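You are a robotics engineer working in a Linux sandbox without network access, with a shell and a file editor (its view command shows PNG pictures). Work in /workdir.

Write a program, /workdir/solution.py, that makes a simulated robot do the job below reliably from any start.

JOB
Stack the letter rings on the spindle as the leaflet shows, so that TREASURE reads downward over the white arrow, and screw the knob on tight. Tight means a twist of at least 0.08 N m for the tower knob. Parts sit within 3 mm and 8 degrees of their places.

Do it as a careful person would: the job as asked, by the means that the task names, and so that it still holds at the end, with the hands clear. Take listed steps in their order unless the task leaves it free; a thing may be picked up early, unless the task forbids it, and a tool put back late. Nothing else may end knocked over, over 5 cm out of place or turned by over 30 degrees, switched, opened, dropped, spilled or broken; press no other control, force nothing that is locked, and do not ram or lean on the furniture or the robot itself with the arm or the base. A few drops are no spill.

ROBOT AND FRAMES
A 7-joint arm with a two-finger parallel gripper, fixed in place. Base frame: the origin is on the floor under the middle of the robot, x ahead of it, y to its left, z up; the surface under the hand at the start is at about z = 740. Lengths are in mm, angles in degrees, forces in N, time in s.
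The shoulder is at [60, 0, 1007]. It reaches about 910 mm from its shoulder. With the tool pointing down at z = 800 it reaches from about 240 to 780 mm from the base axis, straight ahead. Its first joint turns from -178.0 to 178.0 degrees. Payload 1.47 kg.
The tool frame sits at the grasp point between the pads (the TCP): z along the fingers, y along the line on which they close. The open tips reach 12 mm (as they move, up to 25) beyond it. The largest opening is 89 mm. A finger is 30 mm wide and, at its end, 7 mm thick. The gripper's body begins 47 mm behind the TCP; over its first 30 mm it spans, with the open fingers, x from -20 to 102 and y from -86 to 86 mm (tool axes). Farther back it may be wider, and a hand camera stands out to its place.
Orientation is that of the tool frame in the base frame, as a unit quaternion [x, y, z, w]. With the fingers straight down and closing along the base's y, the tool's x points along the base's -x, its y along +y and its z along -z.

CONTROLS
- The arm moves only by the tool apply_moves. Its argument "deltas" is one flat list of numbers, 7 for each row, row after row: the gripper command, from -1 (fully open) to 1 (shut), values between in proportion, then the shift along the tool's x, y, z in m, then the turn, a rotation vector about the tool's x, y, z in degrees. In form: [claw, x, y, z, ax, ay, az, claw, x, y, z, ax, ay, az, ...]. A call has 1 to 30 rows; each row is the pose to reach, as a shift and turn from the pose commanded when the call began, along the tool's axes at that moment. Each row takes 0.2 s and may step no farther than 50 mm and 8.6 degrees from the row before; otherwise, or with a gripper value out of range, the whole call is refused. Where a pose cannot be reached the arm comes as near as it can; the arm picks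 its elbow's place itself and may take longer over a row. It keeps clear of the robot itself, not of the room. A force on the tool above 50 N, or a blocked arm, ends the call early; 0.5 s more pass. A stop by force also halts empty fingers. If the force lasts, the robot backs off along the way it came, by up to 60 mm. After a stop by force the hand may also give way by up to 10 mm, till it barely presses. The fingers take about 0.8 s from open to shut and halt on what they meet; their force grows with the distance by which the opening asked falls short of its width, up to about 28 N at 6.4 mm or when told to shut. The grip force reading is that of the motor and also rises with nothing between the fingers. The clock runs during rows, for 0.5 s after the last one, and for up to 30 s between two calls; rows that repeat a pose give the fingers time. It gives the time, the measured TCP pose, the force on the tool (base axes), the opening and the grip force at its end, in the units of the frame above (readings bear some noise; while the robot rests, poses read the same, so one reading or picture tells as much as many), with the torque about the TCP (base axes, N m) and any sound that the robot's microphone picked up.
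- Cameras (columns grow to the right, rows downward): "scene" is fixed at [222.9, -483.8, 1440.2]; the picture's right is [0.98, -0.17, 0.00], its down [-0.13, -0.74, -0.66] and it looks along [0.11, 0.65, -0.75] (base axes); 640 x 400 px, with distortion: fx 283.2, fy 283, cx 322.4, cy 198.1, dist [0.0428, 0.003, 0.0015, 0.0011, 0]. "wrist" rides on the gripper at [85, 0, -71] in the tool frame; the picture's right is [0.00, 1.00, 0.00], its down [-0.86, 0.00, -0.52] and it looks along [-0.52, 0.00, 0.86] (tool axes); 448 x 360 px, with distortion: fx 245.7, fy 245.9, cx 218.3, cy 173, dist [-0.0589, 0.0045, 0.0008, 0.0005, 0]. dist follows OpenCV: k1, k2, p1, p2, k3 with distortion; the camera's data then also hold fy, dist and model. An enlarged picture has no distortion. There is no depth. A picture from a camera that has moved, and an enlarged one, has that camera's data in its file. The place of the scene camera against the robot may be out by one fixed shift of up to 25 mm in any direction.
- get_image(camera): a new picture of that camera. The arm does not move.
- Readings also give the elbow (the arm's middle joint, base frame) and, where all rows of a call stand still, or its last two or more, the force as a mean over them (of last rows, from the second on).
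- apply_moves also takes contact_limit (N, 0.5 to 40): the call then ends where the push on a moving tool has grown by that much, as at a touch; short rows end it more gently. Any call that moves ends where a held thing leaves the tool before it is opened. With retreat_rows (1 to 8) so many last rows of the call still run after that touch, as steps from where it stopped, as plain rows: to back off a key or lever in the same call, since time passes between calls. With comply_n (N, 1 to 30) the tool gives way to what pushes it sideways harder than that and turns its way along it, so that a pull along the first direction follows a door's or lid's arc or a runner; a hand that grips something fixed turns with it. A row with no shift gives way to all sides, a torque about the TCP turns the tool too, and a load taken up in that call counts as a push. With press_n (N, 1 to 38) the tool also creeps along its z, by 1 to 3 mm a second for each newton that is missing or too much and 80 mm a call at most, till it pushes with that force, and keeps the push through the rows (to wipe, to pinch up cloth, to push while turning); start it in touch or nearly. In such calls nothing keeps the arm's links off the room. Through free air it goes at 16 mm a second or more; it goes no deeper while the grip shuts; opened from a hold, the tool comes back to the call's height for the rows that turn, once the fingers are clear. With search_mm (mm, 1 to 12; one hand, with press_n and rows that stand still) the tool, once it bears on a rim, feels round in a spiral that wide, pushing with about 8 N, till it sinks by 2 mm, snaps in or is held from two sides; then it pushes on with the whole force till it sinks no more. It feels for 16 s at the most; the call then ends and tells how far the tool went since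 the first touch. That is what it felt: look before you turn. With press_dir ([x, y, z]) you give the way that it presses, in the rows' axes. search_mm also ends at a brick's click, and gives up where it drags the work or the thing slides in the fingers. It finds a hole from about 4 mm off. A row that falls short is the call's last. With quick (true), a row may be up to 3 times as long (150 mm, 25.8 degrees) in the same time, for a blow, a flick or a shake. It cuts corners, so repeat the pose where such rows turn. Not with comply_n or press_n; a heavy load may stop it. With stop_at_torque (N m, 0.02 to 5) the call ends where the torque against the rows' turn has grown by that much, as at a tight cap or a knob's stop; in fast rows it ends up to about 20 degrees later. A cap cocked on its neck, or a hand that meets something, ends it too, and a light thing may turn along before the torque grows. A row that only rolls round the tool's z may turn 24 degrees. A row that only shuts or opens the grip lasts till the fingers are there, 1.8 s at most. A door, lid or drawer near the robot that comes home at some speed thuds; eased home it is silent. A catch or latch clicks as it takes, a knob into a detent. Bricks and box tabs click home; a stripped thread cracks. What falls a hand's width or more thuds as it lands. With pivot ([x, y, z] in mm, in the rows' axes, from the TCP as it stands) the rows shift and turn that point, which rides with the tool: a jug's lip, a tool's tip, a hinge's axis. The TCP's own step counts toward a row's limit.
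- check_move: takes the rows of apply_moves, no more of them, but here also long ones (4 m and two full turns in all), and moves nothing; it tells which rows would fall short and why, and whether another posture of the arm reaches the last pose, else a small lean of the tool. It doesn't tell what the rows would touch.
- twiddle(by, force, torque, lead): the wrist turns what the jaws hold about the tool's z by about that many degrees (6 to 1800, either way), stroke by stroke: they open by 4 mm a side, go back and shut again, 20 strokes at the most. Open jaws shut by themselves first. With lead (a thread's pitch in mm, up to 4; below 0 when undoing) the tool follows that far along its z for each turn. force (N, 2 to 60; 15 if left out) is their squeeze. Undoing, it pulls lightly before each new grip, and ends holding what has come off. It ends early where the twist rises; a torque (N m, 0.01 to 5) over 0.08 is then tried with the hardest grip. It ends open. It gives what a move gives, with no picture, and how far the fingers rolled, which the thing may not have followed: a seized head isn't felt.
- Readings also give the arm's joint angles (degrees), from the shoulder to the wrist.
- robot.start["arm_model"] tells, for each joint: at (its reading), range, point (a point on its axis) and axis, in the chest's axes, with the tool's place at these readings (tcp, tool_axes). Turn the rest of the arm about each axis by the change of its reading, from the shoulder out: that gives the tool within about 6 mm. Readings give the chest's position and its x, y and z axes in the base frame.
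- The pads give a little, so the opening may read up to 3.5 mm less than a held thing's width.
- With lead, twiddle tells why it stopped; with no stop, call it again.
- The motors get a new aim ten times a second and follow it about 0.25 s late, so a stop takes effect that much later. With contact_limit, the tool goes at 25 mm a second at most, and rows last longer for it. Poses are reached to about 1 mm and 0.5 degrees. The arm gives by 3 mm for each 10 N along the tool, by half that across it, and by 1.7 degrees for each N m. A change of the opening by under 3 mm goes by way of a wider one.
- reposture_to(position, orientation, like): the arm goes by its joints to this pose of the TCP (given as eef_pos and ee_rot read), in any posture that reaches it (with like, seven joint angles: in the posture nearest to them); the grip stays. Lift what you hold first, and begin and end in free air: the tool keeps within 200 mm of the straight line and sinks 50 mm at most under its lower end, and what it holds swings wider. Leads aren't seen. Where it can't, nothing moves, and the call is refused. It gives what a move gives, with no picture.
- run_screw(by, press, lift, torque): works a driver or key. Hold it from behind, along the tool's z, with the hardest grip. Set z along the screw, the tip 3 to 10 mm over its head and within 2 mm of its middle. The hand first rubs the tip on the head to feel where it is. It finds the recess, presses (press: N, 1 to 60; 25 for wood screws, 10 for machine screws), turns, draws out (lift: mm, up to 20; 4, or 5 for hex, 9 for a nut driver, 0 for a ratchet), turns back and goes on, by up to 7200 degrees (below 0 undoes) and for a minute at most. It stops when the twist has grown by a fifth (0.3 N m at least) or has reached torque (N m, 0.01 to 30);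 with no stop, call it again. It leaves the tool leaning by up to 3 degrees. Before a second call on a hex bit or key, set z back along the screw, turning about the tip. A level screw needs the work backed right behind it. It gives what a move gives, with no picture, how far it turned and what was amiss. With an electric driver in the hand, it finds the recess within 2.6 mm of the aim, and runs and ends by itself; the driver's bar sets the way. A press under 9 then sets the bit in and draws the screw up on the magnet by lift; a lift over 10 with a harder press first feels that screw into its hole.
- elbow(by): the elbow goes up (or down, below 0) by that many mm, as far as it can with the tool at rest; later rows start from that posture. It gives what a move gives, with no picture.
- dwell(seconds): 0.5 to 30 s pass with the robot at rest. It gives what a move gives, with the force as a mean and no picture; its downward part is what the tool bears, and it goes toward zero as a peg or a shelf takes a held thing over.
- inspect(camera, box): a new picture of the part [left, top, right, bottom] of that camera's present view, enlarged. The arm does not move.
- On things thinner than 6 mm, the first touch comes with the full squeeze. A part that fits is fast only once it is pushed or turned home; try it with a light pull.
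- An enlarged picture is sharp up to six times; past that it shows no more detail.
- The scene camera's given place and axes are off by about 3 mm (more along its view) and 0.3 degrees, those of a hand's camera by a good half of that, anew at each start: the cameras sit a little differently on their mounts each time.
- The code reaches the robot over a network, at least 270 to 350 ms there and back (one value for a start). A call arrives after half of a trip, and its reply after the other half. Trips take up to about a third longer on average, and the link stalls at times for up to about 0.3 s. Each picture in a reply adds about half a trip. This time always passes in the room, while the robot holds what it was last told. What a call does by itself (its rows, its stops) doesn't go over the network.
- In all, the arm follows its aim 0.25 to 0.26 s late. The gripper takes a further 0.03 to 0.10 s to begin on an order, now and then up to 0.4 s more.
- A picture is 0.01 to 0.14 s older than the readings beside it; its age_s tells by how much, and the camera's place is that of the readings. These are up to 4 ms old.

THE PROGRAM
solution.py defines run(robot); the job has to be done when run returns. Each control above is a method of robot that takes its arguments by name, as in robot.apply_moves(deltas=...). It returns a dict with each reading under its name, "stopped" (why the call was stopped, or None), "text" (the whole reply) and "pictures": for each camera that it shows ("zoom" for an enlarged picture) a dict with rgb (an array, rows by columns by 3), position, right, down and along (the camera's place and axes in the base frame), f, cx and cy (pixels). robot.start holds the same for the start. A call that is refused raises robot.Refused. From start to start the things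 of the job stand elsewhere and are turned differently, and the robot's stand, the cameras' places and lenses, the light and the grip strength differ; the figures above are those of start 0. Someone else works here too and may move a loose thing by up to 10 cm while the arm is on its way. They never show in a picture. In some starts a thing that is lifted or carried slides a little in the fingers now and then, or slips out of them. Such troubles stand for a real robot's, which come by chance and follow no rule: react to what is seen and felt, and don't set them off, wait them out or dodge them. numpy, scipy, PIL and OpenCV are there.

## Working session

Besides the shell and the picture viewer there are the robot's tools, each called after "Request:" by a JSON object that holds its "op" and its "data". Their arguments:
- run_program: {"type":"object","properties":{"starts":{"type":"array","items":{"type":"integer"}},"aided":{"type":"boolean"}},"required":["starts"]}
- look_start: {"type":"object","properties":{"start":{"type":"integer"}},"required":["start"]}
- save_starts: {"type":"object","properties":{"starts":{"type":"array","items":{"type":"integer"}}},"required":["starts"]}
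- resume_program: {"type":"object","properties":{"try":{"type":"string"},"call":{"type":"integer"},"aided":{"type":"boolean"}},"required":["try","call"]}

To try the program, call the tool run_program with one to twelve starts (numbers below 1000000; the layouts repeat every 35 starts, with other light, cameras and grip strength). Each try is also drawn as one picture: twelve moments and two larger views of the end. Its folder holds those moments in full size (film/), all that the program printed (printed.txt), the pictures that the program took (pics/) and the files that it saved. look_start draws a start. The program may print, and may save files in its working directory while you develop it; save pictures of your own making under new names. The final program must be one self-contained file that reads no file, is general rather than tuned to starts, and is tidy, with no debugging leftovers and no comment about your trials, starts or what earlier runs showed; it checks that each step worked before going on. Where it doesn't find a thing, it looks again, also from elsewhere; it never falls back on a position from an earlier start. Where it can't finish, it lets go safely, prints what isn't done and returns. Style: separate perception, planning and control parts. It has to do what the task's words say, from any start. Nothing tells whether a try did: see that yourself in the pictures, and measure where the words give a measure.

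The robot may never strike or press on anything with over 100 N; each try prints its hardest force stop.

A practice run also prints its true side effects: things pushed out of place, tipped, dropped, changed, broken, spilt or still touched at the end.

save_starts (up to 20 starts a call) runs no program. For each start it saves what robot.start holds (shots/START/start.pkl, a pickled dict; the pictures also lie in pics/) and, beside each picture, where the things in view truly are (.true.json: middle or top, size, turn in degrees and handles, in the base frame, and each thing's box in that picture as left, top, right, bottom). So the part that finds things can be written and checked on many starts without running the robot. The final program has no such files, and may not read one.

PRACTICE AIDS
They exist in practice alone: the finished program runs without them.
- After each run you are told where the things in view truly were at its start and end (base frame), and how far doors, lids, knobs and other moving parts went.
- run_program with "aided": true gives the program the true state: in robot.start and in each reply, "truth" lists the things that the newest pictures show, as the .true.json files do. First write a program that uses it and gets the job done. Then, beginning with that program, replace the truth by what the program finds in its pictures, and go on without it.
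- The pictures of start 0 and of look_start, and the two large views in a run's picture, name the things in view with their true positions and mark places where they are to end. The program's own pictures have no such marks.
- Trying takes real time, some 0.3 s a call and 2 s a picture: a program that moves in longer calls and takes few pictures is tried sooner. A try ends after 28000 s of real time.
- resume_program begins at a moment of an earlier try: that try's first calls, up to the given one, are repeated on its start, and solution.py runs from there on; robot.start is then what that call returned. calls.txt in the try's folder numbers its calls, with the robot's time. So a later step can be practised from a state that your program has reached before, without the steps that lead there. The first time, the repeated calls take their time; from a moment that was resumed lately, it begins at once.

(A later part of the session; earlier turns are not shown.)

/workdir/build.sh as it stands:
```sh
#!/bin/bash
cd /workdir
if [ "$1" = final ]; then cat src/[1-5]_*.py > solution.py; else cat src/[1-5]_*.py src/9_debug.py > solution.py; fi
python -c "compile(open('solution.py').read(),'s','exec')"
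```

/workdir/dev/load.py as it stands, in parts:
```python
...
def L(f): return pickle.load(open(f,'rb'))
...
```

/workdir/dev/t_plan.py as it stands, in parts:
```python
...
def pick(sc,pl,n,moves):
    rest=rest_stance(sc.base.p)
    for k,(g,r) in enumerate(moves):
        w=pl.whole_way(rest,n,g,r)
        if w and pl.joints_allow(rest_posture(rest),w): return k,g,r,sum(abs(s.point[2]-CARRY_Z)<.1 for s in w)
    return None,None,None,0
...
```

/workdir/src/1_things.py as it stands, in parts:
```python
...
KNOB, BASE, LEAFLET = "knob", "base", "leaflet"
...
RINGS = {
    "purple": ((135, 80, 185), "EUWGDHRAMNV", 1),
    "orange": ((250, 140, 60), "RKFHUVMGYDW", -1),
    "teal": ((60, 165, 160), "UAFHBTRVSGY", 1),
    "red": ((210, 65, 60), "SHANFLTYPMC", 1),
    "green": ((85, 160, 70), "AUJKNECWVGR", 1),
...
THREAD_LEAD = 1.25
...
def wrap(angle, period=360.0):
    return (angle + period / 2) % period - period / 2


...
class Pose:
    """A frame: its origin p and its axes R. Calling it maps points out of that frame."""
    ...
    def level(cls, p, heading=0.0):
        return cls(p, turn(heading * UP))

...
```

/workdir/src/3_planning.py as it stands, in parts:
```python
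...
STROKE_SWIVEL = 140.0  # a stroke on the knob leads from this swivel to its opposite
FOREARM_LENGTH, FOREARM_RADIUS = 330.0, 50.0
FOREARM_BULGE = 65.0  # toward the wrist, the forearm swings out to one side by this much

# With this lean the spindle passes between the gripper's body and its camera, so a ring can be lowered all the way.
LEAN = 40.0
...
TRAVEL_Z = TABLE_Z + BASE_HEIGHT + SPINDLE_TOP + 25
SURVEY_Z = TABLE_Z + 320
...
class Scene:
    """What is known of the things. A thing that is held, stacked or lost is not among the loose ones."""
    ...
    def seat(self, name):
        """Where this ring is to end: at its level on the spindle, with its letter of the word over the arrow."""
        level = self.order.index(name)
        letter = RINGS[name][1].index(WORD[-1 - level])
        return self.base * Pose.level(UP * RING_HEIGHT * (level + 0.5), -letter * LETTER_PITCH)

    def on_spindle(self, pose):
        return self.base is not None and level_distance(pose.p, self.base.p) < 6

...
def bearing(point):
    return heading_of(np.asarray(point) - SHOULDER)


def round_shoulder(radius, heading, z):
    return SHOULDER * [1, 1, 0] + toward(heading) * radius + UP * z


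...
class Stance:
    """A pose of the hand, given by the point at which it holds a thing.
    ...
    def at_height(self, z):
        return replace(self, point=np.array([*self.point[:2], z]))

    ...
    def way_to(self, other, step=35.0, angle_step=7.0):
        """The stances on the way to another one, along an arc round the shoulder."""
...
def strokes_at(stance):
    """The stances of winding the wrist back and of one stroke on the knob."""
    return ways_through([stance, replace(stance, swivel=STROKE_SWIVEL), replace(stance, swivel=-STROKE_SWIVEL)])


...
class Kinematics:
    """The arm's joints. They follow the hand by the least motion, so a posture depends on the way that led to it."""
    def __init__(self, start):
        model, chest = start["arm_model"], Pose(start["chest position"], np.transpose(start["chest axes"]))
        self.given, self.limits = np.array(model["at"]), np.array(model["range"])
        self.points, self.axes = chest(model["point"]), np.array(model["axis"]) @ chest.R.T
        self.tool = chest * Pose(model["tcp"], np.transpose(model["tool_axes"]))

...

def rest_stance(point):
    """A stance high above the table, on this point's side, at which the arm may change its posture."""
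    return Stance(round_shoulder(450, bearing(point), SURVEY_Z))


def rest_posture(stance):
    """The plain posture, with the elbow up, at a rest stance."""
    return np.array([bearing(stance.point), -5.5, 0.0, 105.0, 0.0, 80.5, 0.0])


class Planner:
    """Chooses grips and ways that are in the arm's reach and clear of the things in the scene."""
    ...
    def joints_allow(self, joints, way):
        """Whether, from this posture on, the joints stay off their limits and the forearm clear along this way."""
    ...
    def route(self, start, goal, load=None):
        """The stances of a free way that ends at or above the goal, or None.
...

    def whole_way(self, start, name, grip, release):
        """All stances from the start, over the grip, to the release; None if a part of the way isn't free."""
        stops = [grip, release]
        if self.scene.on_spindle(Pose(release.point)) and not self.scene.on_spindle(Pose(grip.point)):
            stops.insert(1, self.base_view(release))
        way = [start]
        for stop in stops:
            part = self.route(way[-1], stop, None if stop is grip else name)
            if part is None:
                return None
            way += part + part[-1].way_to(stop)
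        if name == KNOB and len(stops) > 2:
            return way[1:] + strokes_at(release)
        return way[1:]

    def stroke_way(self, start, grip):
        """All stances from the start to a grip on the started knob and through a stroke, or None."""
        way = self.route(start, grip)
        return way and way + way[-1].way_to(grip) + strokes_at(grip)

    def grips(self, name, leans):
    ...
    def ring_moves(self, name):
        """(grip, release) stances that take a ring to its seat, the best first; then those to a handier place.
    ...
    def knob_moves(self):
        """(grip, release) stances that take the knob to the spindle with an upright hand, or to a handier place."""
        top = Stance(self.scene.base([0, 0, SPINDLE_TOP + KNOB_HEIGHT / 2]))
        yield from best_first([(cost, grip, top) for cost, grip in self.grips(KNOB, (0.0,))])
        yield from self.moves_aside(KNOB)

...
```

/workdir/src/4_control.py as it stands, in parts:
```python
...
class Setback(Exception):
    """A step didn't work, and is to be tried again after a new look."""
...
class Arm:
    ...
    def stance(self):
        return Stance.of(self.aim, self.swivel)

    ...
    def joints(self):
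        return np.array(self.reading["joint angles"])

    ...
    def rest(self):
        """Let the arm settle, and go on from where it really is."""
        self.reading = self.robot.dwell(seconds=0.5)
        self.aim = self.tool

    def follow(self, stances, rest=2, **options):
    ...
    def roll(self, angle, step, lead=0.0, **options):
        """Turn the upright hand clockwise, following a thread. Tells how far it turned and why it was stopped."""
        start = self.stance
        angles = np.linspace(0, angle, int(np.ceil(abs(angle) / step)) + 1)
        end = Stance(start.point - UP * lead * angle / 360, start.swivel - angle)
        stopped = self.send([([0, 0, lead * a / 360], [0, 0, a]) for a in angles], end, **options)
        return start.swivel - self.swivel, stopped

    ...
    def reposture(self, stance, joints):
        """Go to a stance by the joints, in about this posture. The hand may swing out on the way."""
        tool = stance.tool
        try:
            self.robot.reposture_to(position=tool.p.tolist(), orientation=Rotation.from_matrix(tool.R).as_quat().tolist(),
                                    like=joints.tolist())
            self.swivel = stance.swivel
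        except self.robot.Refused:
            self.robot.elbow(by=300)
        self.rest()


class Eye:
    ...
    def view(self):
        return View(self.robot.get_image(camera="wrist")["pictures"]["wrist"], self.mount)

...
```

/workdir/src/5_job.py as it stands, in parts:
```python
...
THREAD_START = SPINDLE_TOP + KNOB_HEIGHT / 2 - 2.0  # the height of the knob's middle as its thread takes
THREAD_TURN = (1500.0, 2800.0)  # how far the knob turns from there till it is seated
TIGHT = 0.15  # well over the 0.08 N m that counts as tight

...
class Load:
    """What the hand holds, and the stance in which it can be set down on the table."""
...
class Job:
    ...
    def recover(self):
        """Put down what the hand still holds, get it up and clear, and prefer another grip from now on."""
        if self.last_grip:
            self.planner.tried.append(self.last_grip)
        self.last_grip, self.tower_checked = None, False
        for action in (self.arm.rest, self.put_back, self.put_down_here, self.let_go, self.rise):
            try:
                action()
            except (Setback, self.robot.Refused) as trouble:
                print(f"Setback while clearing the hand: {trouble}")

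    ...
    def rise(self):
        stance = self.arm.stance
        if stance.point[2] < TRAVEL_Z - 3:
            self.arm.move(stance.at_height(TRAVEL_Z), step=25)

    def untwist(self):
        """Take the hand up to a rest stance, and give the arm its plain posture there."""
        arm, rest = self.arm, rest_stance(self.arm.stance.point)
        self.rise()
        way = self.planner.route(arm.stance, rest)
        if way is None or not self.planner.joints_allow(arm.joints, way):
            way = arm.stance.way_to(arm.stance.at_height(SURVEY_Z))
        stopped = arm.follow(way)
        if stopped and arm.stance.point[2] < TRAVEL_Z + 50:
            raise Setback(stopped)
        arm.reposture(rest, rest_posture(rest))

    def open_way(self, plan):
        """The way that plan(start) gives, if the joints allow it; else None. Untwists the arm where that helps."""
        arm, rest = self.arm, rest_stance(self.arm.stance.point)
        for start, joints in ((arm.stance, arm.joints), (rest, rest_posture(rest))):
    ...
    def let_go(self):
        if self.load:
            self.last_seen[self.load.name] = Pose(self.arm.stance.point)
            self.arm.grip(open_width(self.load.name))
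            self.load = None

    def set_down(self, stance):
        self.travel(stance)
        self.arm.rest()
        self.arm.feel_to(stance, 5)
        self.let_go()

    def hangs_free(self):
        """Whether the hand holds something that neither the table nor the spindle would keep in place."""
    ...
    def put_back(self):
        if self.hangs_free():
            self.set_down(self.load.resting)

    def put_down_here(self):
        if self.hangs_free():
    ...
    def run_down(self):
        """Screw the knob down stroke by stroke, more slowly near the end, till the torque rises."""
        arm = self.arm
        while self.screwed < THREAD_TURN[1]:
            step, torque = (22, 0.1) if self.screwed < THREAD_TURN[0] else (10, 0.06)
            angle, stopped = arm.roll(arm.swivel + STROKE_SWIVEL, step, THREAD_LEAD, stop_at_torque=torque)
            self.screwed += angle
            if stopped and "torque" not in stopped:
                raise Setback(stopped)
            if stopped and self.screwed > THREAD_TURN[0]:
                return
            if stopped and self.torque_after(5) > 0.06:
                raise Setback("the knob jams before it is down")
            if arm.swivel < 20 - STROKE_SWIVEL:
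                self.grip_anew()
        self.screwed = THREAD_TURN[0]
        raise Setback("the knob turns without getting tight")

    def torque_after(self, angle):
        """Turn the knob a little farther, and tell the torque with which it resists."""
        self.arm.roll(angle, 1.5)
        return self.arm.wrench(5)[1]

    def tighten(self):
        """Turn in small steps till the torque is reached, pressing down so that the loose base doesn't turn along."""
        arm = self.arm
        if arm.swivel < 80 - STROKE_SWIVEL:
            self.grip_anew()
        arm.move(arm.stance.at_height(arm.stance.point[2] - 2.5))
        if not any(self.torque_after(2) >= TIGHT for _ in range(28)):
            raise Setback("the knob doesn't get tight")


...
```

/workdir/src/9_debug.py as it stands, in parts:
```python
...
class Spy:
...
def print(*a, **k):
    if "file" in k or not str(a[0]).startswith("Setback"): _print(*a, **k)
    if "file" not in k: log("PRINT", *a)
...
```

```bash
cd /workdir; for s in 5 17 22 12; do echo == $s; grep -E "roll|STOP|torque_after|read_base" runs/025_start$s/log.txt | tail -32 | grep -v "roll [0-9.]* -> (1.9\|roll 2" | cut -c1-200 | sed 's/stopped in row//' | tail -14; done
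```

```text
== 5
[419 t771 w1410] torque_after 2 0.052 screwed 2150 [('letter ring', 863.0, -98.0), ('tower knob', 881.0, 92.0), ('code tower b', 811.0, -98.0), ('leaflet', 873.0, -90.0)]
[426 t779 w1478] torque_after 2 0.048 screwed 2150 [('letter ring', 863.0, -98.0), ('tower knob', 881.0, 90.0), ('code tower b', 811.0, -98.0), ('leaflet', 873.0, -90.0)]
[433 t787 w1549] torque_after 2 0.050 screwed 2150 [('letter ring', 863.0, -98.0), ('tower knob', 881.0, 89.0), ('code tower b', 811.0, -98.0), ('leaflet', 873.0, -90.0)]
[440 t796 w1626] torque_after 2 0.038 screwed 2150 [('letter ring', 863.0, -98.0), ('tower knob', 881.0, 87.0), ('code tower b', 811.0, -98.0), ('leaflet', 873.0, -90.0)]
[447 t804 w1695] torque_after 2 0.026 screwed 2150 [('letter ring', 863.0, -98.0), ('tower knob', 881.0, 86.0), ('code tower b', 811.0, -98.0), ('leaflet', 873.0, -90.0)]
[454 t813 w1747] torque_after 2 0.044 screwed 2150 [('letter ring', 863.0, -98.0), ('tower knob', 881.0, 84.0), ('code tower b', 811.0, -98.0), ('leaflet', 873.0, -90.0)]
[461 t821 w1808] torque_after 2 0.060 screwed 2150 [('letter ring', 863.0, -98.0), ('tower knob', 881.0, 82.0), ('code tower b', 811.0, -98.0), ('leaflet', 873.0, -90.0)]
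[468 t830 w1874] torque_after 2 0.030 screwed 2150 [('letter ring', 863.0, -98.0), ('tower knob', 881.0, 82.0), ('code tower b', 811.0, -98.0), ('leaflet', 873.0, -90.0)]
[475 t838 w1924] torque_after 2 -0.076 screwed 2150 [('letter ring', 863.0, -98.0), ('tower knob', 881.0, 82.0), ('code tower b', 811.0, -98.0), ('leaflet', 873.0, -90.0)]
[482 t846 w1975] torque_after 2 0.044 screwed 2150 [('letter ring', 863.0, -98.0), ('tower knob', 881.0, 82.0), ('code tower b', 811.0, -98.0), ('leaflet', 873.0, -90.0)]
[489 t855 w2030] torque_after 2 -0.002 screwed 2150 [('letter ring', 863.0, -98.0), ('tower knob', 881.0, 81.0), ('code tower b', 811.0, -98.0), ('leaflet', 873.0, -90.0)]
[496 t863 w2087] torque_after 2 0.034 screwed 2150 [('letter ring', 863.0, -98.0), ('tower knob', 881.0, 79.0), ('code tower b', 811.0, -98.0), ('leaflet', 873.0, -90.0)]
[503 t872 w2150] torque_after 2 0.016 screwed 2150 [('letter ring', 863.0, -98.0), ('tower knob', 881.0, 78.0), ('code tower b', 811.0, -98.0), ('leaflet', 873.0, -90.0)]
[510 t880 w2193] torque_after 2 0.200 screwed 2150 [('letter ring', 863.0, -98.0), ('tower knob', 881.0, 78.0), ('code tower b', 811.0, -98.0), ('leaflet', 873.0, -90.0)]
== 17
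[444 t848 w1481] torque_after 2 0.060 screwed 2148 [('letter ring', 863.0, -95.0), ('tower knob', 881.0, 173.0), ('code tower b', 811.0, -96.0), ('leaflet', 873.0, -88.0)]
[451 t856 w1550] torque_after 2 0.054 screwed 2148 [('letter ring', 863.0, -95.0), ('tower knob', 881.0, 172.0), ('code tower b', 811.0, -96.0), ('leaflet', 873.0, -88.0)]
[458 t865 w1611] torque_after 2 0.096 screwed 2148 [('letter ring', 863.0, -95.0), ('tower knob', 881.0, 170.0), ('code tower b', 811.0, -96.0), ('leaflet', 873.0, -88.0)]
[465 t874 w1674] torque_after 2 0.048 screwed 2148 [('letter ring', 863.0, -95.0), ('tower knob', 881.0, 168.0), ('code tower b', 811.0, -96.0), ('leaflet', 873.0, -88.0)]
[472 t883 w1730] torque_after 2 0.062 screwed 2148 [('letter ring', 863.0, -95.0), ('tower knob', 881.0, 166.0), ('code tower b', 811.0, -96.0), ('leaflet', 873.0, -88.0)]
[479 t892 w1791] torque_after 2 0.086 screwed 2148 [('letter ring', 863.0, -95.0), ('tower knob', 881.0, 165.0), ('code tower b', 811.0, -96.0), ('leaflet', 873.0, -88.0)]
[486 t900 w1849] torque_after 2 0.078 screwed 2148 [('letter ring', 863.0, -95.0), ('tower knob', 881.0, 163.0), ('code tower b', 811.0, -96.0), ('leaflet', 873.0, -88.0)]
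[493 t909 w1902] torque_after 2 0.074 screwed 2148 [('letter ring', 863.0, -95.0), ('tower knob', 881.0, 161.0), ('code tower b', 811.0, -96.0), ('leaflet', 873.0, -88.0)]
[500 t918 w1961] torque_after 2 0.072 screwed 2148 [('letter ring', 863.0, -95.0), ('tower knob', 881.0, 159.0), ('code tower b', 811.0, -96.0), ('leaflet', 873.0, -88.0)]
[507 t926 w2015] torque_after 2 0.108 screwed 2148 [('letter ring', 863.0, -95.0), ('tower knob', 881.0, 159.0), ('code tower b', 811.0, -96.0), ('leaflet', 873.0, -88.0)]
[514 t935 w2071] torque_after 2 0.044 screwed 2148 [('letter ring', 863.0, -95.0), ('tower knob', 881.0, 159.0), ('code tower b', 811.0, -96.0), ('leaflet', 873.0, -88.0)]
[521 t944 w2119] torque_after 2 -0.068 screwed 2148 [('letter ring', 863.0, -95.0), ('tower knob', 881.0, 159.0), ('code tower b', 811.0, -96.0), ('leaflet', 873.0, -88.0)]
[528 t953 w2175] torque_after 2 0.112 screwed 2148 [('letter ring', 863.0, -95.0), ('tower knob', 881.0, 159.0), ('code tower b', 811.0, -96.0), ('leaflet', 873.0, -88.0)]
[535 t962 w2233] torque_after 2 0.158 screwed 2148 [('letter ring', 863.0, -95.0), ('tower knob', 881.0, 159.0), ('code tower b', 811.0, -96.0), ('leaflet', 873.0, -88.0)]
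== 22
[382 t727 w1454] torque_after 2 0.016 screwed 2151 [('letter ring', 863.0, -95.0), ('tower knob', 881.0, -176.0), ('code tower b', 811.0, -95.0), ('leaflet', 873.0, -92.0)]
[389 t736 w1526] torque_after 2 0.016 screwed 2151 [('letter ring', 863.0, -95.0), ('tower knob', 881.0, -178.0), ('code tower b', 811.0, -95.0), ('leaflet', 873.0, -92.0)]
[396 t745 w1623] torque_after 2 0.046 screwed 2151 [('letter ring', 863.0, -95.0), ('tower knob', 881.0, -179.0), ('code tower b', 811.0, -95.0), ('leaflet', 873.0, -92.0)]
[403 t754 w1701] torque_after 2 0.022 screwed 2151 [('letter ring', 863.0, -95.0), ('tower knob', 881.0, 179.0), ('code tower b', 811.0, -95.0), ('leaflet', 873.0, -92.0)]
[410 t763 w1776] torque_after 2 0.010 screwed 2151 [('letter ring', 863.0, -95.0), ('tower knob', 881.0, 177.0), ('code tower b', 811.0, -95.0), ('leaflet', 873.0, -92.0)]
[417 t772 w1838] torque_after 2 -0.004 screwed 2151 [('letter ring', 863.0, -95.0), ('tower knob', 881.0, 176.0), ('code tower b', 811.0, -95.0), ('leaflet', 873.0, -92.0)]
[424 t780 w1900] torque_after 2 -0.074 screwed 2151 [('letter ring', 863.0, -95.0), ('tower knob', 881.0, 177.0), ('code tower b', 811.0, -95.0), ('leaflet', 873.0, -92.0)]
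[431 t789 w1961] torque_after 2 -0.008 screwed 2151 [('letter ring', 863.0, -95.0), ('tower knob', 881.0, 177.0), ('code tower b', 811.0, -95.0), ('leaflet', 873.0, -92.0)]
[438 t798 w2020] torque_after 2 0.014 screwed 2151 [('letter ring', 863.0, -95.0), ('tower knob', 881.0, 175.0), ('code tower b', 811.0, -95.0), ('leaflet', 873.0, -92.0)]
[445 t807 w2087] torque_after 2 0.006 screwed 2151 [('letter ring', 863.0, -95.0), ('tower knob', 881.0, 174.0), ('code tower b', 811.0, -95.0), ('leaflet', 873.0, -92.0)]
[452 t816 w2154] torque_after 2 0.014 screwed 2151 [('letter ring', 863.0, -95.0), ('tower knob', 881.0, 172.0), ('code tower b', 811.0, -95.0), ('leaflet', 873.0, -92.0)]
[459 t825 w2216] torque_after 2 0.024 screwed 2151 [('letter ring', 863.0, -95.0), ('tower knob', 881.0, 170.0), ('code tower b', 811.0, -95.0), ('leaflet', 873.0, -92.0)]
[466 t833 w2287] torque_after 2 0.076 screwed 2151 [('letter ring', 863.0, -95.0), ('tower knob', 881.0, 169.0), ('code tower b', 811.0, -95.0), ('leaflet', 873.0, -92.0)]
[473 t842 w2346] torque_after 2 0.186 screwed 2151 [('letter ring', 863.0, -95.0), ('tower knob', 881.0, 169.0), ('code tower b', 811.0, -95.0), ('leaflet', 873.0, -92.0)]
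== 12
[451 t851 w1611] torque_after 2 0.038 screwed 2147 [('letter ring', 863.0, -89.0), ('tower knob', 881.0, -114.0), ('code tower b', 811.0, -90.0), ('leaflet', 873.0, -87.0)]
[458 t859 w1681] torque_after 2 0.018 screwed 2147 [('letter ring', 863.0, -89.0), ('tower knob', 881.0, -116.0), ('code tower b', 811.0, -90.0), ('leaflet', 873.0, -87.0)]
[465 t868 w1760] torque_after 2 0.056 screwed 2147 [('letter ring', 863.0, -89.0), ('tower knob', 881.0, -117.0), ('code tower b', 811.0, -90.0), ('leaflet', 873.0, -87.0)]
[472 t877 w1839] torque_after 2 0.050 screwed 2147 [('letter ring', 863.0, -89.0), ('tower knob', 881.0, -119.0), ('code tower b', 811.0, -90.0), ('leaflet', 873.0, -87.0)]
[479 t886 w1914] torque_after 2 0.036 screwed 2147 [('letter ring', 863.0, -89.0), ('tower knob', 881.0, -121.0), ('code tower b', 811.0, -90.0), ('leaflet', 873.0, -87.0)]
[486 t894 w1984] torque_after 2 0.046 screwed 2147 [('letter ring', 863.0, -89.0), ('tower knob', 881.0, -123.0), ('code tower b', 811.0, -90.0), ('leaflet', 873.0, -87.0)]
[493 t903 w2050] torque_after 2 0.026 screwed 2147 [('letter ring', 863.0, -89.0), ('tower knob', 881.0, -123.0), ('code tower b', 811.0, -90.0), ('leaflet', 873.0, -87.0)]
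[500 t912 w2112] torque_after 2 -0.082 screwed 2147 [('letter ring', 863.0, -89.0), ('tower knob', 881.0, -122.0), ('code tower b', 811.0, -90.0), ('leaflet', 873.0, -87.0)]
[507 t921 w2178] torque_after 2 -0.006 screwed 2147 [('letter ring', 863.0, -89.0), ('tower knob', 881.0, -123.0), ('code tower b', 811.0, -90.0), ('leaflet', 873.0, -87.0)]
[514 t930 w2241] torque_after 2 0.002 screwed 2147 [('letter ring', 863.0, -89.0), ('tower knob', 881.0, -124.0), ('code tower b', 811.0, -90.0), ('leaflet', 873.0, -87.0)]
[521 t938 w2304] torque_after 2 -0.020 screwed 2147 [('letter ring', 863.0, -89.0), ('tower knob', 881.0, -126.0), ('code tower b', 811.0, -90.0), ('leaflet', 873.0, -87.0)]
[528 t947 w2361] torque_after 2 0.026 screwed 2147 [('letter ring', 863.0, -89.0), ('tower knob', 881.0, -127.0), ('code tower b', 811.0, -90.0), ('leaflet', 873.0, -87.0)]
[535 t956 w2430] torque_after 2 0.124 screwed 2147 [('letter ring', 863.0, -89.0), ('tower knob', 881.0, -129.0), ('code tower b', 811.0, -90.0), ('leaflet', 873.0, -87.0)]
[542 t965 w2483] torque_after 2 0.242 screwed 2147 [('letter ring', 863.0, -89.0), ('tower knob', 881.0, -129.0), ('code tower b', 811.0, -90.0), ('leaflet', 873.0, -87.0)]
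```

```bash
cd /workdir; cat exp.sh dev/exp.py; grep -nE "resists|roll|STOP" runs/025_start5/log.txt | tail -62 | head -30 | cut -c1-220; ls runs/025_start5; tail -30 runs/025_start5/*.txt | grep -v "^\[" | tail -40 | cut -c1-200
```

```text
#!/bin/bash
cd /workdir; cat src/[1-5]_*.py src/9_debug.py dev/exp.py > solution.py; python -c "compile(open('solution.py').read(),'s','exec')"

def run(robot):
    global SPY
    SPY = Spy(robot)
    arm = Arm(SPY); arm.swivel = 140; arm.width = 64; arm.rest()
    s0 = arm.stance; rng = np.random.default_rng(1)
    for k in range(6):
        goal = Stance(s0.point + [*rng.uniform(-40, 40, 2), rng.uniform(10, 50)], rng.uniform(-100, 100), 0)
        errs = []
        for i in range(4):
            arm.move(goal); arm.rest(); sh, an = arm.tool.step_to(goal.tool)
            errs.append(f"{np.round(arm.stance.point - goal.point, 1)} {np.linalg.norm(an):.1f}")
        _print(" | ".join(errs))
111:[217 t393 w518] STOP stopped in row 17: the held thing left the tool; the commanded pose is [550.1, -186.2, 928.0] [-1.1, 0.3, -0.6] [-0.04, 0.01, -0.01] 0.1
182:[361 t639 w805] STOP stopped in row 3: the force on the tool changed by as much as was aske [595.1, -100.5, 906.9] [0.1, 0.4, 0.9] [0.05, -0.03, 0.01] 29.3
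184:[363 t647 w858] roll 280.000 -> (280.000, None) 
189:[376 t664 w971] resists_pull 0.133 -> True 
193:[387 t692 w1029] roll 280.000 -> (280.000, None) 
194:[389 t698 w1043] roll -280.000 -> (-280.000, None) 
196:[391 t703 w1078] roll 280.000 -> (280.000, None) 
197:[393 t708 w1086] roll -280.000 -> (-280.000, None) 
199:[395 t714 w1116] roll 280.000 -> (280.000, None) 
200:[397 t719 w1123] roll -280.000 -> (-280.000, None) 
202:[399 t724 w1159] roll 280.000 -> (280.000, None) 
203:[401 t730 w1165] roll -280.000 -> (-280.000, None) 
205:[403 t735 w1206] roll 280.000 -> (280.000, None) 
206:[405 t740 w1214] roll -280.000 -> (-280.000, None) 
208:[407 t749 w1276] roll 280.000 -> (280.000, None) 
209:[409 t754 w1284] roll -280.000 -> (-280.000, None) 
211:[411 t761 w1338] STOP stopped in row 22: the torque grew by the amount asked; the commanded  [595.5, -103.5, 899.9] [0.5, 0.2, -0.4] [-0.03, 0.06, -0.04] 30.0
212:[411 t761 w1338] roll 280.000 -> (189.739, stopped in row 22: the torque grew by the amount asked; the commanded pose is now the measured one) 
213:[413 t764 w1358] roll 2 -> (2.000, None) 
216:[420 t772 w1424] roll 2 -> (2.000, None) 
219:[427 t781 w1490] roll 2 -> (2.000, None) 
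222:[434 t789 w1564] roll 2 -> (2.000, None) 
225:[441 t798 w1640] roll 2 -> (2.000, None) 
228:[448 t806 w1704] roll 2 -> (2.000, None) 
231:[455 t815 w1756] roll 2 -> (2.000, None) 
234:[462 t823 w1819] roll 2 -> (2.000, None) 
237:[469 t832 w1885] roll 2 -> (2.000, None) 
240:[476 t840 w1933] roll 2 -> (2.000, None) 
243:[483 t848 w1985] roll 2 -> (2.000, None) 
246:[490 t857 w2040] roll 2 -> (2.000, None) 
calls.txt
film
film.png
log.txt
pics
printed.txt
q.txt
solution.pytail: option used in invalid context -- 3
```

```bash
cd /workdir; cp -r src src_old2; python - <<'E'
import re
def sub(f, a, b):
    s=open(f).read(); assert s.count(a)==1, (f,a,s.count(a)); open(f,'w').write(s.replace(a,b))
P,C,J='src/3_planning.py','src/4_control.py','src/5_job.py'
sub(P,'''FOREARM_BULGE = 65.0  # toward the wrist, the forearm swings out to one side by this much
''','''FOREARM_BULGE = 65.0  # toward the wrist, the forearm swings out to one side by this much
WRIST_BEND_LEAST = -40.0  # with the sixth joint farther over, the arm hardly finds back to its plain posture
''')
sub(P,'''        self.given, self.limits = np.array(model["at"]), np.array(model["range"])
''','''        self.given, self.limits = np.array(model["at"]), np.array(model["range"])
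        self.limits[5, 0] = max(self.limits[5, 0], WRIST_BEND_LEAST)
''')
sub(P,'''            part = self.route(way[-1], stop, None if stop is grip else name)
            if part is None:
                return None
            way += part + part[-1].way_to(stop)
''','''            part = self.way_down(way[-1], stop, None if stop is grip else name)
            if part is None:
                return None
            way += part
''')
sub(P,'''    def whole_way(self, start''','''    def way_down(self, start, goal, load=None):
        """All stances of the route and of the descent to a low goal, or None."""
        way = self.route(start, goal, load)
        return way and way + way[-1].way_to(goal)

    def whole_way(self, start''')
sub(P,'''        way = self.route(start, grip)
        return way and way + way[-1].way_to(grip) + strokes_at(grip)
''','''        way = self.way_down(start, grip)
        return way and way + strokes_at(grip)
''')
sub(P,'''def rest_stance(point):
    """A stance high above the table, on this point's side, at which the arm may change its posture."""
    return Stance(round_shoulder(450, bearing(point), SURVEY_Z))
''','''def rest_stance(point, swivel=0.0):
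    """A stance high above the table, on this point's side, at which the arm may change its posture."""
    return Stance(round_shoulder(450, bearing(point), SURVEY_Z), swivel)
''')
sub(C,'''        """Go to a stance by the joints, in about this posture. The hand may swing out on the way."""
        tool = stance.tool
        try:
            self.robot.reposture_to(position=tool.p.tolist(), orientation=Rotation.from_matrix(tool.R).as_quat().tolist(),
                                    like=joints.tolist())
            self.swivel = stance.swivel
        except self.robot.Refused:
            self.robot.elbow(by=300)
        self.rest()
''','''        """Go to a stance by the joints, in about this posture; the hand may swing out. False if there is no way."""
        tool = stance.tool
        try:
            self.robot.reposture_to(position=tool.p.tolist(), orientation=Rotation.from_matrix(tool.R).as_quat().tolist(),
                                    like=joints.tolist())
        except self.robot.Refused:
            return False
        self.swivel = stance.swivel
        self.rest()
        return True
''')
sub(J,'''        arm, rest = self.arm, rest_stance(self.arm.stance.point)
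        self.rise()
        way = self.planner.route(arm.stance, rest)
        if way is None or not self.planner.joints_allow(arm.joints, way):
            way = arm.stance.way_to(arm.stance.at_height(SURVEY_Z))
        stopped = arm.follow(way)
        if stopped and arm.stance.point[2] < TRAVEL_Z + 50:
            raise Setback(stopped)
        arm.reposture(rest, rest_posture(rest))
''','''        arm, rest = self.arm, rest_stance(self.arm.stance.point)
        self.rise()
        for start in (rest, *(rest_stance(rest.point, *change) for change in OTHER_RESTS)):
            way = self.planner.route(arm.stance, start)
            if way is None or not self.planner.joints_allow(arm.joints, way):
                way = arm.stance.way_to(arm.stance.at_height(SURVEY_Z))
            stopped = arm.follow(way)
            if stopped and arm.stance.point[2] < TRAVEL_Z + 50:
                raise Setback(stopped)
            if arm.reposture(rest, rest_posture(rest)):
                return
        raise Setback("the arm finds no way to its plain posture")
''')
sub(P,'''def rest_stance(point, swivel=0.0):
    """A stance high above the table, on this point's side, at which the arm may change its posture."""
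    return Stance(round_shoulder(450, bearing(point), SURVEY_Z), swivel)
''','''def rest_stance(point, sweep=0.0, swivel=0.0):
    """A stance high above the table, on this point's side, at which the arm may change its posture."""
    return Stance(round_shoulder(450, bearing(point) + sweep, SURVEY_Z), swivel)
''')
sub(J,'''        for start in (rest, *(rest_stance(rest.point, *change) for change in OTHER_RESTS)):
            way = self.planner.route(arm.stance, start)
''','''        for sweep, swivel in ((0, 0), (25, 60), (-25, -60), (25, -60), (-25, 60)):
            way = self.planner.route(arm.stance, rest_stance(rest.point, sweep, swivel))
''')
sub(J,'''        """Take the hand up to a rest stance, and give the arm its plain posture there."""
''','''        """Take the hand up to a rest stance and give the arm its plain posture, if need be by way of other stances."""
''')
sub(J,'''        if self.hangs_free():
            self.set_down(self.load.resting)
''','''        if self.hangs_free():
            self.open_way(lambda start: self.planner.way_down(start, self.load.resting, self.load.name))
            self.set_down(self.load.resting)
''')
sub(J,'''(self.arm.rest, self.put_back, self.put_down_here, self.let_go, self.rise)''','''(self.arm.rest, self.put_back, self.put_back, self.put_down_here, self.let_go, self.rise)''')
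sub(J,'''THREAD_TURN = (1500.0, 2800.0)  # how far the knob turns from there till it is seated
''','''THREAD_TURN = 6 * 360.0  # about how far the knob turns from there till it is seated
''')
sub(J,'''        """Screw the knob down stroke by stroke, more slowly near the end, till the torque rises."""
        arm = self.arm
        while self.screwed < THREAD_TURN[1]:
            step, torque = (22, 0.1) if self.screwed < THREAD_TURN[0] else (10, 0.06)
            angle, stopped = arm.roll(arm.swivel + STROKE_SWIVEL, step, THREAD_LEAD, stop_at_torque=torque)
            self.screwed += angle
            if stopped and "torque" not in stopped:
                raise Setback(stopped)
            if stopped and self.screwed > THREAD_TURN[0]:
                return
''','''        """Screw the knob down stroke by stroke till the torque rises; slowly near the end, not to jerk the base round."""
        arm = self.arm
        while self.screwed < THREAD_TURN + 720:
            far = THREAD_TURN - 100 - self.screwed
            most, step, torque = (far, 18, 0.1) if far > 10 else (80, 3, 0.06)
            angle, stopped = arm.roll(min(most, arm.swivel + STROKE_SWIVEL), step, THREAD_LEAD, stop_at_torque=torque)
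            self.screwed += angle
            if stopped and "torque" not in stopped:
                raise Setback(stopped)
            if stopped and self.screwed > THREAD_TURN - 720:
                return
''')
sub(J,'''        self.screwed = THREAD_TURN[0]
''','''        self.screwed = THREAD_TURN
''')
sub(J,'''self.torque_after(2) >= TIGHT for _ in range(28)''','''self.torque_after(1.5) >= TIGHT for _ in range(36)''')
E
cat > dev/exp.py <<'E'

def run(robot):
    global SPY
    SPY = Spy(robot)
    job = Job(SPY); arm = job.arm
    arm.swivel = 140; arm.width = 0; arm.rest(); arm.swivel = arm.stance.swivel
    job.screwed = 1960; job.load = Load(KNOB, arm.stance)
    job.eye.view()
    job.run_down(); job.tighten(); job.let_go(); job.rise()
E
./exp.sh; cat dev/t_plan.py | head -60
```

```text
exec(open('dev/load.py').read())
start=L('shots/0/start.pkl'); kin=Kinematics(start)
def scene_of(run):
    T=things(run); sc=Scene(); pl=Planner(sc,kin)
    sc.loose={n:Pose.level(np.array(t['centre'])+[0,0,.5*(n!=KNOB)],t['yaw']-90) for n,t in T.items()}
    sc.base,_=read_base(View(L(f'{run}/b0.pkl')),Pose([*L(f'{run}/b0.pkl')['state']['eef_pos'][:2],765]),0,30)
    r=read_leaflet(View(L(f'{run}/v1.pkl'))) or read_leaflet(View(L(f'{run}/v0.pkl')))
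    if r is None: return None,None
    sc.leaflet,sc.order=r; return sc,pl
def pick(sc,pl,n,moves):
    rest=rest_stance(sc.base.p)
    for k,(g,r) in enumerate(moves):
        w=pl.whole_way(rest,n,g,r)
        if w and pl.joints_allow(rest_posture(rest),w): return k,g,r,sum(abs(s.point[2]-CARRY_Z)<.1 for s in w)
    return None,None,None,0
if __name__=='__main__' and 'NOMAIN' not in globals():
  for run in RUNS:
    sc,pl=scene_of(run)
    if sc is None: continue
    out=[]; t0=time.time()
    for n in sc.order:
        for k in range(3):
            i,g,r,low=pick(sc,pl,n,pl.ring_moves(n))
            if sc.on_spindle(Pose(r.point)): break
            out.append(f'SHIFT {n} l{g.lean:.0f}'); sc.loose[n]=Pose.level(r.point,sc.loose[n].heading+r.heading-g.heading)
        short=wrap(sc.seat(n).heading-sc.loose[n].heading-r.heading+g.heading)
        out.append(f'#{i} l{g.lean:.0f} {g.swivel:.0f}>{r.swivel:.0f} lo{low}'+(f' SHORT{short:.0f}' if abs(short)>1 else ''))
        sc.vacated.append(sc.loose.pop(n).p); sc.stacked+=1
    i,g,r,low=pick(sc,pl,KNOB,pl.knob_moves())
    print(run[-7:],' | '.join(out),'| knob',i,g.lean,round(g.swivel),r.point[2],low,round(time.time()-t0,1))
```

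Request:
{"op": "resume_program", "data": {"try": "025_start5", "call": 410, "aided": true}}

```text
start 5: the program ran to its end; ended at 937 s after 154 calls; force stops 0; side effects: none; picture: runs/026_start5/film.png
truly, at the start (base frame, mm): letter ring middle [673.0, -275.0, 746.0], turned 104.0 degrees; letter ring middle [609.0, 93.0, 746.0], turned -128.0 degrees; letter ring middle [720.0, -74.0, 746.0], turned -54.0 degrees; letter ring middle [486.0, 87.0, 746.0], turned -67.0 degrees; letter ring middle [461.0, -55.0, 746.0], turned -166.0 degrees; letter ring middle [526.0, -337.0, 746.0], turned 179.0 degrees; letter ring middle [457.0, -206.0, 746.0], turned 169.0 degrees; letter ring middle [699.0, 21.0, 746.0], turned 13.0 degrees; tower knob middle [722.0, 119.0, 749.0], turned -13.0 degrees; code tower base middle [595.0, -100.0, 811.0], turned -90.0 degrees
truly, at the end (base frame, mm): letter ring middle [596.0, -102.0, 772.0], turned -89.0 degrees; letter ring middle [596.0, -102.0, 785.0], turned -89.0 degrees; letter ring middle [596.0, -102.0, 798.0], turned -89.0 degrees; letter ring middle [596.0, -102.0, 811.0], turned -89.0 degrees; letter ring middle [596.0, -102.0, 824.0], turned -90.0 degrees; letter ring middle [535.0, -215.0, 746.0], turned -134.0 degrees; letter ring middle [457.0, -206.0, 746.0], turned 169.0 degrees; letter ring middle [596.0, -102.0, 837.0], turned -90.0 degrees; tower knob middle [596.0, -102.0, 881.0], turned 87.0 degrees; code tower base middle [596.0, -102.0, 811.0], turned -90.0 degrees; leaflet middle [869.0, -100.0, 873.0], turned -90.0 degrees
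```

```bash
cd /workdir; grep -E "roll [0-9]{2}|roll -|STOP|torque_after|PRINT|SOUND" runs/026_start5/log.txt | sed -E "s/\('letter ring', [0-9.]+, -?[0-9.]+\), //; s/, \('leaflet.*//" | cut -c1-200
```

```text
[3 t752 w18] roll 100.000 -> (100.000, None) 
[4 t759 w40] STOP stopped in row 28: the torque grew by the amount asked; the commanded  [596.3, -103.2, 899.7] [0.9, -1.8, 0.2] [0.09, -0.05, -0.07] 29.9
[4 t759 w40] roll 80 -> (78.357, stopped in row 28: the torque grew by the amount asked; the commanded pose is now the measured one) 
[12 t768 w80] torque_after 1.5 0.016 screwed 2138 [('tower knob', 881.0, 107.0), ('code tower b', 811.0, -90.0)
[19 t776 w114] torque_after 1.5 -0.010 screwed 2138 [('tower knob', 881.0, 105.0), ('code tower b', 811.0, -90.0)
[26 t784 w145] torque_after 1.5 -0.056 screwed 2138 [('tower knob', 881.0, 104.0), ('code tower b', 811.0, -90.0)
[33 t793 w178] torque_after 1.5 -0.030 screwed 2138 [('tower knob', 881.0, 103.0), ('code tower b', 811.0, -90.0)
[40 t801 w214] torque_after 1.5 0.032 screwed 2138 [('tower knob', 881.0, 102.0), ('code tower b', 811.0, -90.0)
[47 t810 w248] torque_after 1.5 -0.012 screwed 2138 [('tower knob', 881.0, 101.0), ('code tower b', 811.0, -90.0)
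[54 t818 w283] torque_after 1.5 -0.050 screwed 2138 [('tower knob', 881.0, 101.0), ('code tower b', 811.0, -90.0)
[61 t826 w316] torque_after 1.5 -0.048 screwed 2138 [('tower knob', 881.0, 102.0), ('code tower b', 811.0, -90.0)
[68 t834 w352] torque_after 1.5 -0.020 screwed 2138 [('tower knob', 881.0, 100.0), ('code tower b', 811.0, -90.0)
[75 t843 w381] torque_after 1.5 -0.018 screwed 2138 [('tower knob', 881.0, 99.0), ('code tower b', 811.0, -90.0)
[82 t851 w410] torque_after 1.5 0.022 screwed 2138 [('tower knob', 881.0, 98.0), ('code tower b', 811.0, -90.0)
[89 t859 w437] torque_after 1.5 0.022 screwed 2138 [('tower knob', 881.0, 97.0), ('code tower b', 811.0, -90.0)
[96 t867 w462] torque_after 1.5 0.010 screwed 2138 [('tower knob', 881.0, 96.0), ('code tower b', 811.0, -90.0)
[103 t876 w496] torque_after 1.5 0.026 screwed 2138 [('tower knob', 881.0, 95.0), ('code tower b', 811.0, -90.0)
[110 t884 w525] torque_after 1.5 0.078 screwed 2138 [('tower knob', 881.0, 93.0), ('code tower b', 811.0, -90.0)
[117 t892 w557] torque_after 1.5 0.102 screwed 2138 [('tower knob', 881.0, 92.0), ('code tower b', 811.0, -90.0)
[124 t900 w591] torque_after 1.5 0.096 screwed 2138 [('tower knob', 881.0, 91.0), ('code tower b', 811.0, -90.0)
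[131 t909 w629] torque_after 1.5 0.082 screwed 2138 [('tower knob', 881.0, 89.0), ('code tower b', 811.0, -90.0)
[138 t917 w671] torque_after 1.5 0.092 screwed 2138 [('tower knob', 881.0, 88.0), ('code tower b', 811.0, -90.0)
[145 t925 w710] torque_after 1.5 0.100 screwed 2138 [('tower knob', 881.0, 87.0), ('code tower b', 811.0, -90.0)
[152 t933 w746] torque_after 1.5 0.214 screwed 2138 [('tower knob', 881.0, 86.0), ('code tower b', 811.0, -90.0)
```

```bash
cd /workdir; sed -i 's/for _ in range(36)):/for _ in range(40)):/; s/return self.arm.wrench(5)\[1\]/return self.arm.wrench(4)[1]/' src/5_job.py; ./build.sh; cat dev/load.py | head -20; time python dev/t_plan.py > /tmp/plan_new.txt; wc -l /tmp/plan_new.txt; cut -c1-230 /tmp/plan_new.txt | head -8; grep -o "#[0-9N][a-z0-9]*" /tmp/plan_new.txt | sort | uniq -c; grep -c "SHIFT\|SHORT" /tmp/plan_new.txt
```

```text
import glob,pickle,json,time,sys,warnings
exec(compile(''.join(open(f).read() for f in sorted(glob.glob('/workdir/src/[1-5]_*.py'))),'src','exec'))
def L(f): return pickle.load(open(f,'rb'))
np.set_printoptions(precision=2,suppress=True,linewidth=200)
RUNS=sorted(glob.glob('/workdir/runs/01[23]_start*'))
def things(run):
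    T=[t for t in L(run+'/sc.pkl')['truth'] if 'ring' in t['name'] or 'knob' in t['name']]
    return dict(zip(list(RINGS)+[KNOB],T))
8 /tmp/plan_new.txt
start12 #0 l40 57>115 lo2 | SHIFT orange l20 | #0 l40 60>-95 lo4 | #0 l40 -23>25 lo6 | #1 l40 106>25 lo8 | #0 l40 -46>-35 lo2 | #0 l20 19>-5 lo3 | #0 l0 26>55 lo3 | #0 l20 25>-5 lo2 | knob 0 40.0 -25 749.0000000000001 5 6.5
_start1 #1 l40 -99>-10 lo14 | #0 l40 42>50 lo2 | #0 l40 81>-70 lo5 | #0 l40 39>-100 lo0 | #1 l30 -56>50 lo6 | #0 l40 -5>50 lo8 | #0 l0 -93>80 lo19 | #0 l40 -62>80 lo4 | knob 0 0.0 -3 891.0 3 3.9
start15 #2 l40 -104>24 lo0 | #0 l40 -21>54 lo3 | #0 l40 93>-66 lo12 | #0 l40 -53>84 lo1 | #0 l40 -48>24 lo5 | #0 l30 -77>54 lo2 | #0 l40 -3>24 lo7 | #1 l30 57>-36 lo12 | knob 0 0.0 7 891.0 2 4.0
start17 #1 l40 -4>96 lo0 | #2 l40 -71>36 lo7 | #0 l40 -41>96 lo17 | #0 l40 -80>36 lo9 | #0 l30 62>-54 lo16 | #0 l30 31>66 lo0 | #1 l30 68>-54 lo8 | #0 l30 -49>66 lo3 | knob 0 0.0 1 891.0 5 4.2
start19 #0 l40 59>-74 lo1 | #8 l40 -18>-90 lo9 SHORT-74 | #0 l40 -64>-44 lo9 | #1 l40 -106>76 lo12 | #0 l0 36>16 lo0 | #0 l0 -18>16 lo3 | #1 l30 -92>76 lo18 | #0 l40 -54>76 lo6 | knob 0 0.0 4 891.0 3 4.7
start30 #0 l40 -70>24 lo2 | #0 l40 -63>-66 lo1 | #1 l40 90>24 lo5 | #0 l40 -8>24 lo5 | #0 l0 130>-6 lo0 | #0 l20 -86>84 lo12 | #0 l0 76>-96 lo5 | #0 l40 -23>-6 lo3 | knob 0 0.0 4 891.0 2 3.1
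_start8 #0 l40 79>-70 lo0 | #1 l40 -98>20 lo11 | #1 l40 85>-10 lo9 | #0 l40 -19>-100 lo7 | #0 l40 -60>50 lo6 | #0 l20 33>-40 lo3 | #0 l30 -5>20 lo7 | #0 l20 57>-40 lo7 | knob 0 0.0 34 891.0 0 4.0
_start9 #0 l40 41>90 lo1 SHORT46 | #0 l40 -23>-74 lo4 | #0 l40 33>-14 lo2 | #0 l40 -15>90 lo5 SHORT46 | #0 l40 -41>16 lo2 | #1 l30 82>-74 lo13 | #0 l20 -56>-14 lo6 | #0 l20 -50>-74 lo1 | knob 0 0.0 0 891.0 6 3.2
     49 #0
     12 #1
      2 #2
      1 #8
3
real	0m47.684s
user	0m42.937s
sys	0m4.659s
```

```bash
cd /workdir; ls shots | tr '\n' ' '; ls shots/24 shots/24/pics 2>/dev/null; python - <<'E'
import json,glob
f=glob.glob('/workdir/shots/0/**/*scene*.true.json',recursive=True)[0]
T=json.load(open(f)); T=T if isinstance(T,list) else T.get('things',T)
for t in T: print({k:t[k] for k in t if k not in('box',)})
E
grep -m2 "read_leaflet -> (" runs/025_start5/log.txt | cut -c1-200
```

```text
0 1 10 11 12 13 14 15 16 17 18 19 2 20 21 22 23 24 25 26 27 28 29 3 30 31 32 33 34 4 5 6 7 8 9 shots/24:
pics
start.pkl

shots/24/pics:
000_scene.json
000_scene.png
000_scene.true.json
000_wrist.json
000_wrist.png
000_wrist.true.json
{'name': 'letter ring', 'centre': [626.0, 64.0, 746.0], 'size': [48.0, 48.0, 13.0], 'yaw': 75.0, 'tilt': 0, 'foot_top_z': [740.0, 753.0]}
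{'name': 'letter ring', 'centre': [591.0, 364.0, 746.0], 'size': [48.0, 48.0, 13.0], 'yaw': -49.0, 'tilt': 0, 'foot_top_z': [740.0, 753.0]}
{'name': 'letter ring', 'centre': [364.0, 112.0, 746.0], 'size': [48.0, 48.0, 13.0], 'yaw': 136.0, 'tilt': 0, 'foot_top_z': [740.0, 753.0]}
{'name': 'letter ring', 'centre': [436.0, 221.0, 746.0], 'size': [48.0, 48.0, 13.0], 'yaw': -20.0, 'tilt': 0, 'foot_top_z': [740.0, 753.0]}
{'name': 'letter ring', 'centre': [710.0, 332.0, 746.0], 'size': [48.0, 48.0, 13.0], 'yaw': 87.0, 'tilt': 0, 'foot_top_z': [740.0, 753.0]}
{'name': 'letter ring', 'centre': [445.0, 4.0, 746.0], 'size': [48.0, 48.0, 13.0], 'yaw': 26.0, 'tilt': 0, 'foot_top_z': [740.0, 753.0]}
{'name': 'letter ring', 'centre': [466.0, 98.0, 746.0], 'size': [48.0, 48.0, 13.0], 'yaw': -133.0, 'tilt': 0, 'foot_top_z': [740.0, 753.0]}
{'name': 'letter ring', 'centre': [477.0, 471.0, 746.0], 'size': [48.0, 48.0, 13.0], 'yaw': -86.0, 'tilt': 0, 'foot_top_z': [740.0, 753.0]}
{'name': 'tower knob', 'centre': [603.0, -115.0, 749.0], 'size': [30.0, 30.0, 18.0], 'yaw': 5.0, 'tilt': 0, 'foot_top_z': [740.0, 758.0]}
{'name': 'code tower base', 'centre': [595.0, 200.0, 811.0], 'size': [106.0, 106.0, 142.0], 'yaw': -90.0, 'tilt': 0, 'foot_top_z': [740.0, 882.0]}
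[4 t12 w34] read_leaflet -> (P[776.2 -98.4 740. ] h0.3 t0.0, (purple, orange, teal, red, green, pink, yellow, blue)) 
```

```bash
cd /workdir; cat > dev/t_plan35.py <<'E'
NOMAIN=1
exec(open('dev/t_plan.py').read())
lim=float(sys.argv[1]); WRIST_BEND_LEAST=lim
for s in range(35):
    start=L(f'shots/{s}/start.pkl'); kin=Kinematics(start)
    T=json.load(open(f'shots/{s}/pics/000_scene.true.json')); T=T if isinstance(T,list) else T['things']
    th=[t for t in T if 'ring' in t['name'] or 'knob' in t['name']]; b=[t for t in T if 'base' in t['name']]
    if len(th)<9 or not b: print(s,'incomplete',len(th),len(b)); continue
    b=b[0]; sc=Scene(); pl=Planner(sc,kin)
    sc.loose={n:Pose.level(np.array(t['centre'])+[0,0,.5*(n!=KNOB)],t['yaw']-90) for n,t in zip(list(RINGS)+[KNOB],th)}
    sc.base=Pose.level([*b['centre'][:2],765],b['yaw']-90); sc.leaflet=Pose.level([b['centre'][0]+181,b['centre'][1],740]); sc.order=list(RINGS)
    out=[]
    for n in sc.order+[KNOB]:
        for k in range(3):
            i,g,r,low=pick(sc,pl,n,pl.ring_moves(n) if n!=KNOB else pl.knob_moves())
            if i is None: out.append('NONE '+n); break
            if sc.on_spindle(Pose(r.point)): break
            out.append(f'SHIFT-{n}'); sc.loose[n]=Pose.level(r.point,sc.loose[n].heading+r.heading-g.heading)
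        if i is not None and n!=KNOB:
            short=wrap(sc.seat(n).heading-sc.loose[n].heading-r.heading+g.heading)
            if abs(short)>1: out.append(f'SHORT{short:.0f}-{n}')
        if i and i>3: out.append(f'#{i}')
        sc.vacated.append(sc.loose.pop(n).p); sc.stacked+=1
    print(s,b['centre'][:2],' '.join(out),flush=True)
E
(python dev/t_plan35.py -40 > /tmp/a40.txt 2>&1 & python dev/t_plan35.py -95 > /tmp/a95.txt 2>&1; wait); cat /tmp/a40.txt; echo; diff /tmp/a40.txt /tmp/a95.txt | grep '^>'
```

```text
0 [595.0, 200.0] 
1 incomplete 9 0
2 [595.0, -200.0] 
3 [595.0, 100.0] 
4 [595.0, 250.0] 
5 [595.0, -100.0] 
6 [645.0, -150.0] 
7 incomplete 9 0
8 incomplete 9 0
9 [595.0, 300.0] SHORT46-purple SHORT46-red
10 incomplete 9 0
11 [595.0, -200.0] SHIFT-knob
12 [595.0, -100.0] SHIFT-orange SHIFT-knob
13 incomplete 9 0
14 incomplete 9 0
15 incomplete 9 0
16 incomplete 9 0
17 incomplete 9 0
18 [595.0, 300.0] 
19 [595.0, 300.0] SHORT-74-orange #8
20 [595.0, 300.0] 
21 incomplete 9 0
22 [595.0, 200.0] 
23 incomplete 9 0
24 incomplete 9 0
25 incomplete 9 0
26 [645.0, 300.0] SHORT-57-orange SHORT-87-red
27 [595.0, 200.0] 
28 [595.0, 100.0] SHIFT-red
29 [595.0, 100.0] 
30 [595.0, 200.0] 
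31 incomplete 9 0
32 [645.0, 200.0] 
33 [595.0, 200.0] 
34 [595.0, 300.0] 
```

```bash
cd /workdir; ./build.sh
```

```text
(no output)
```

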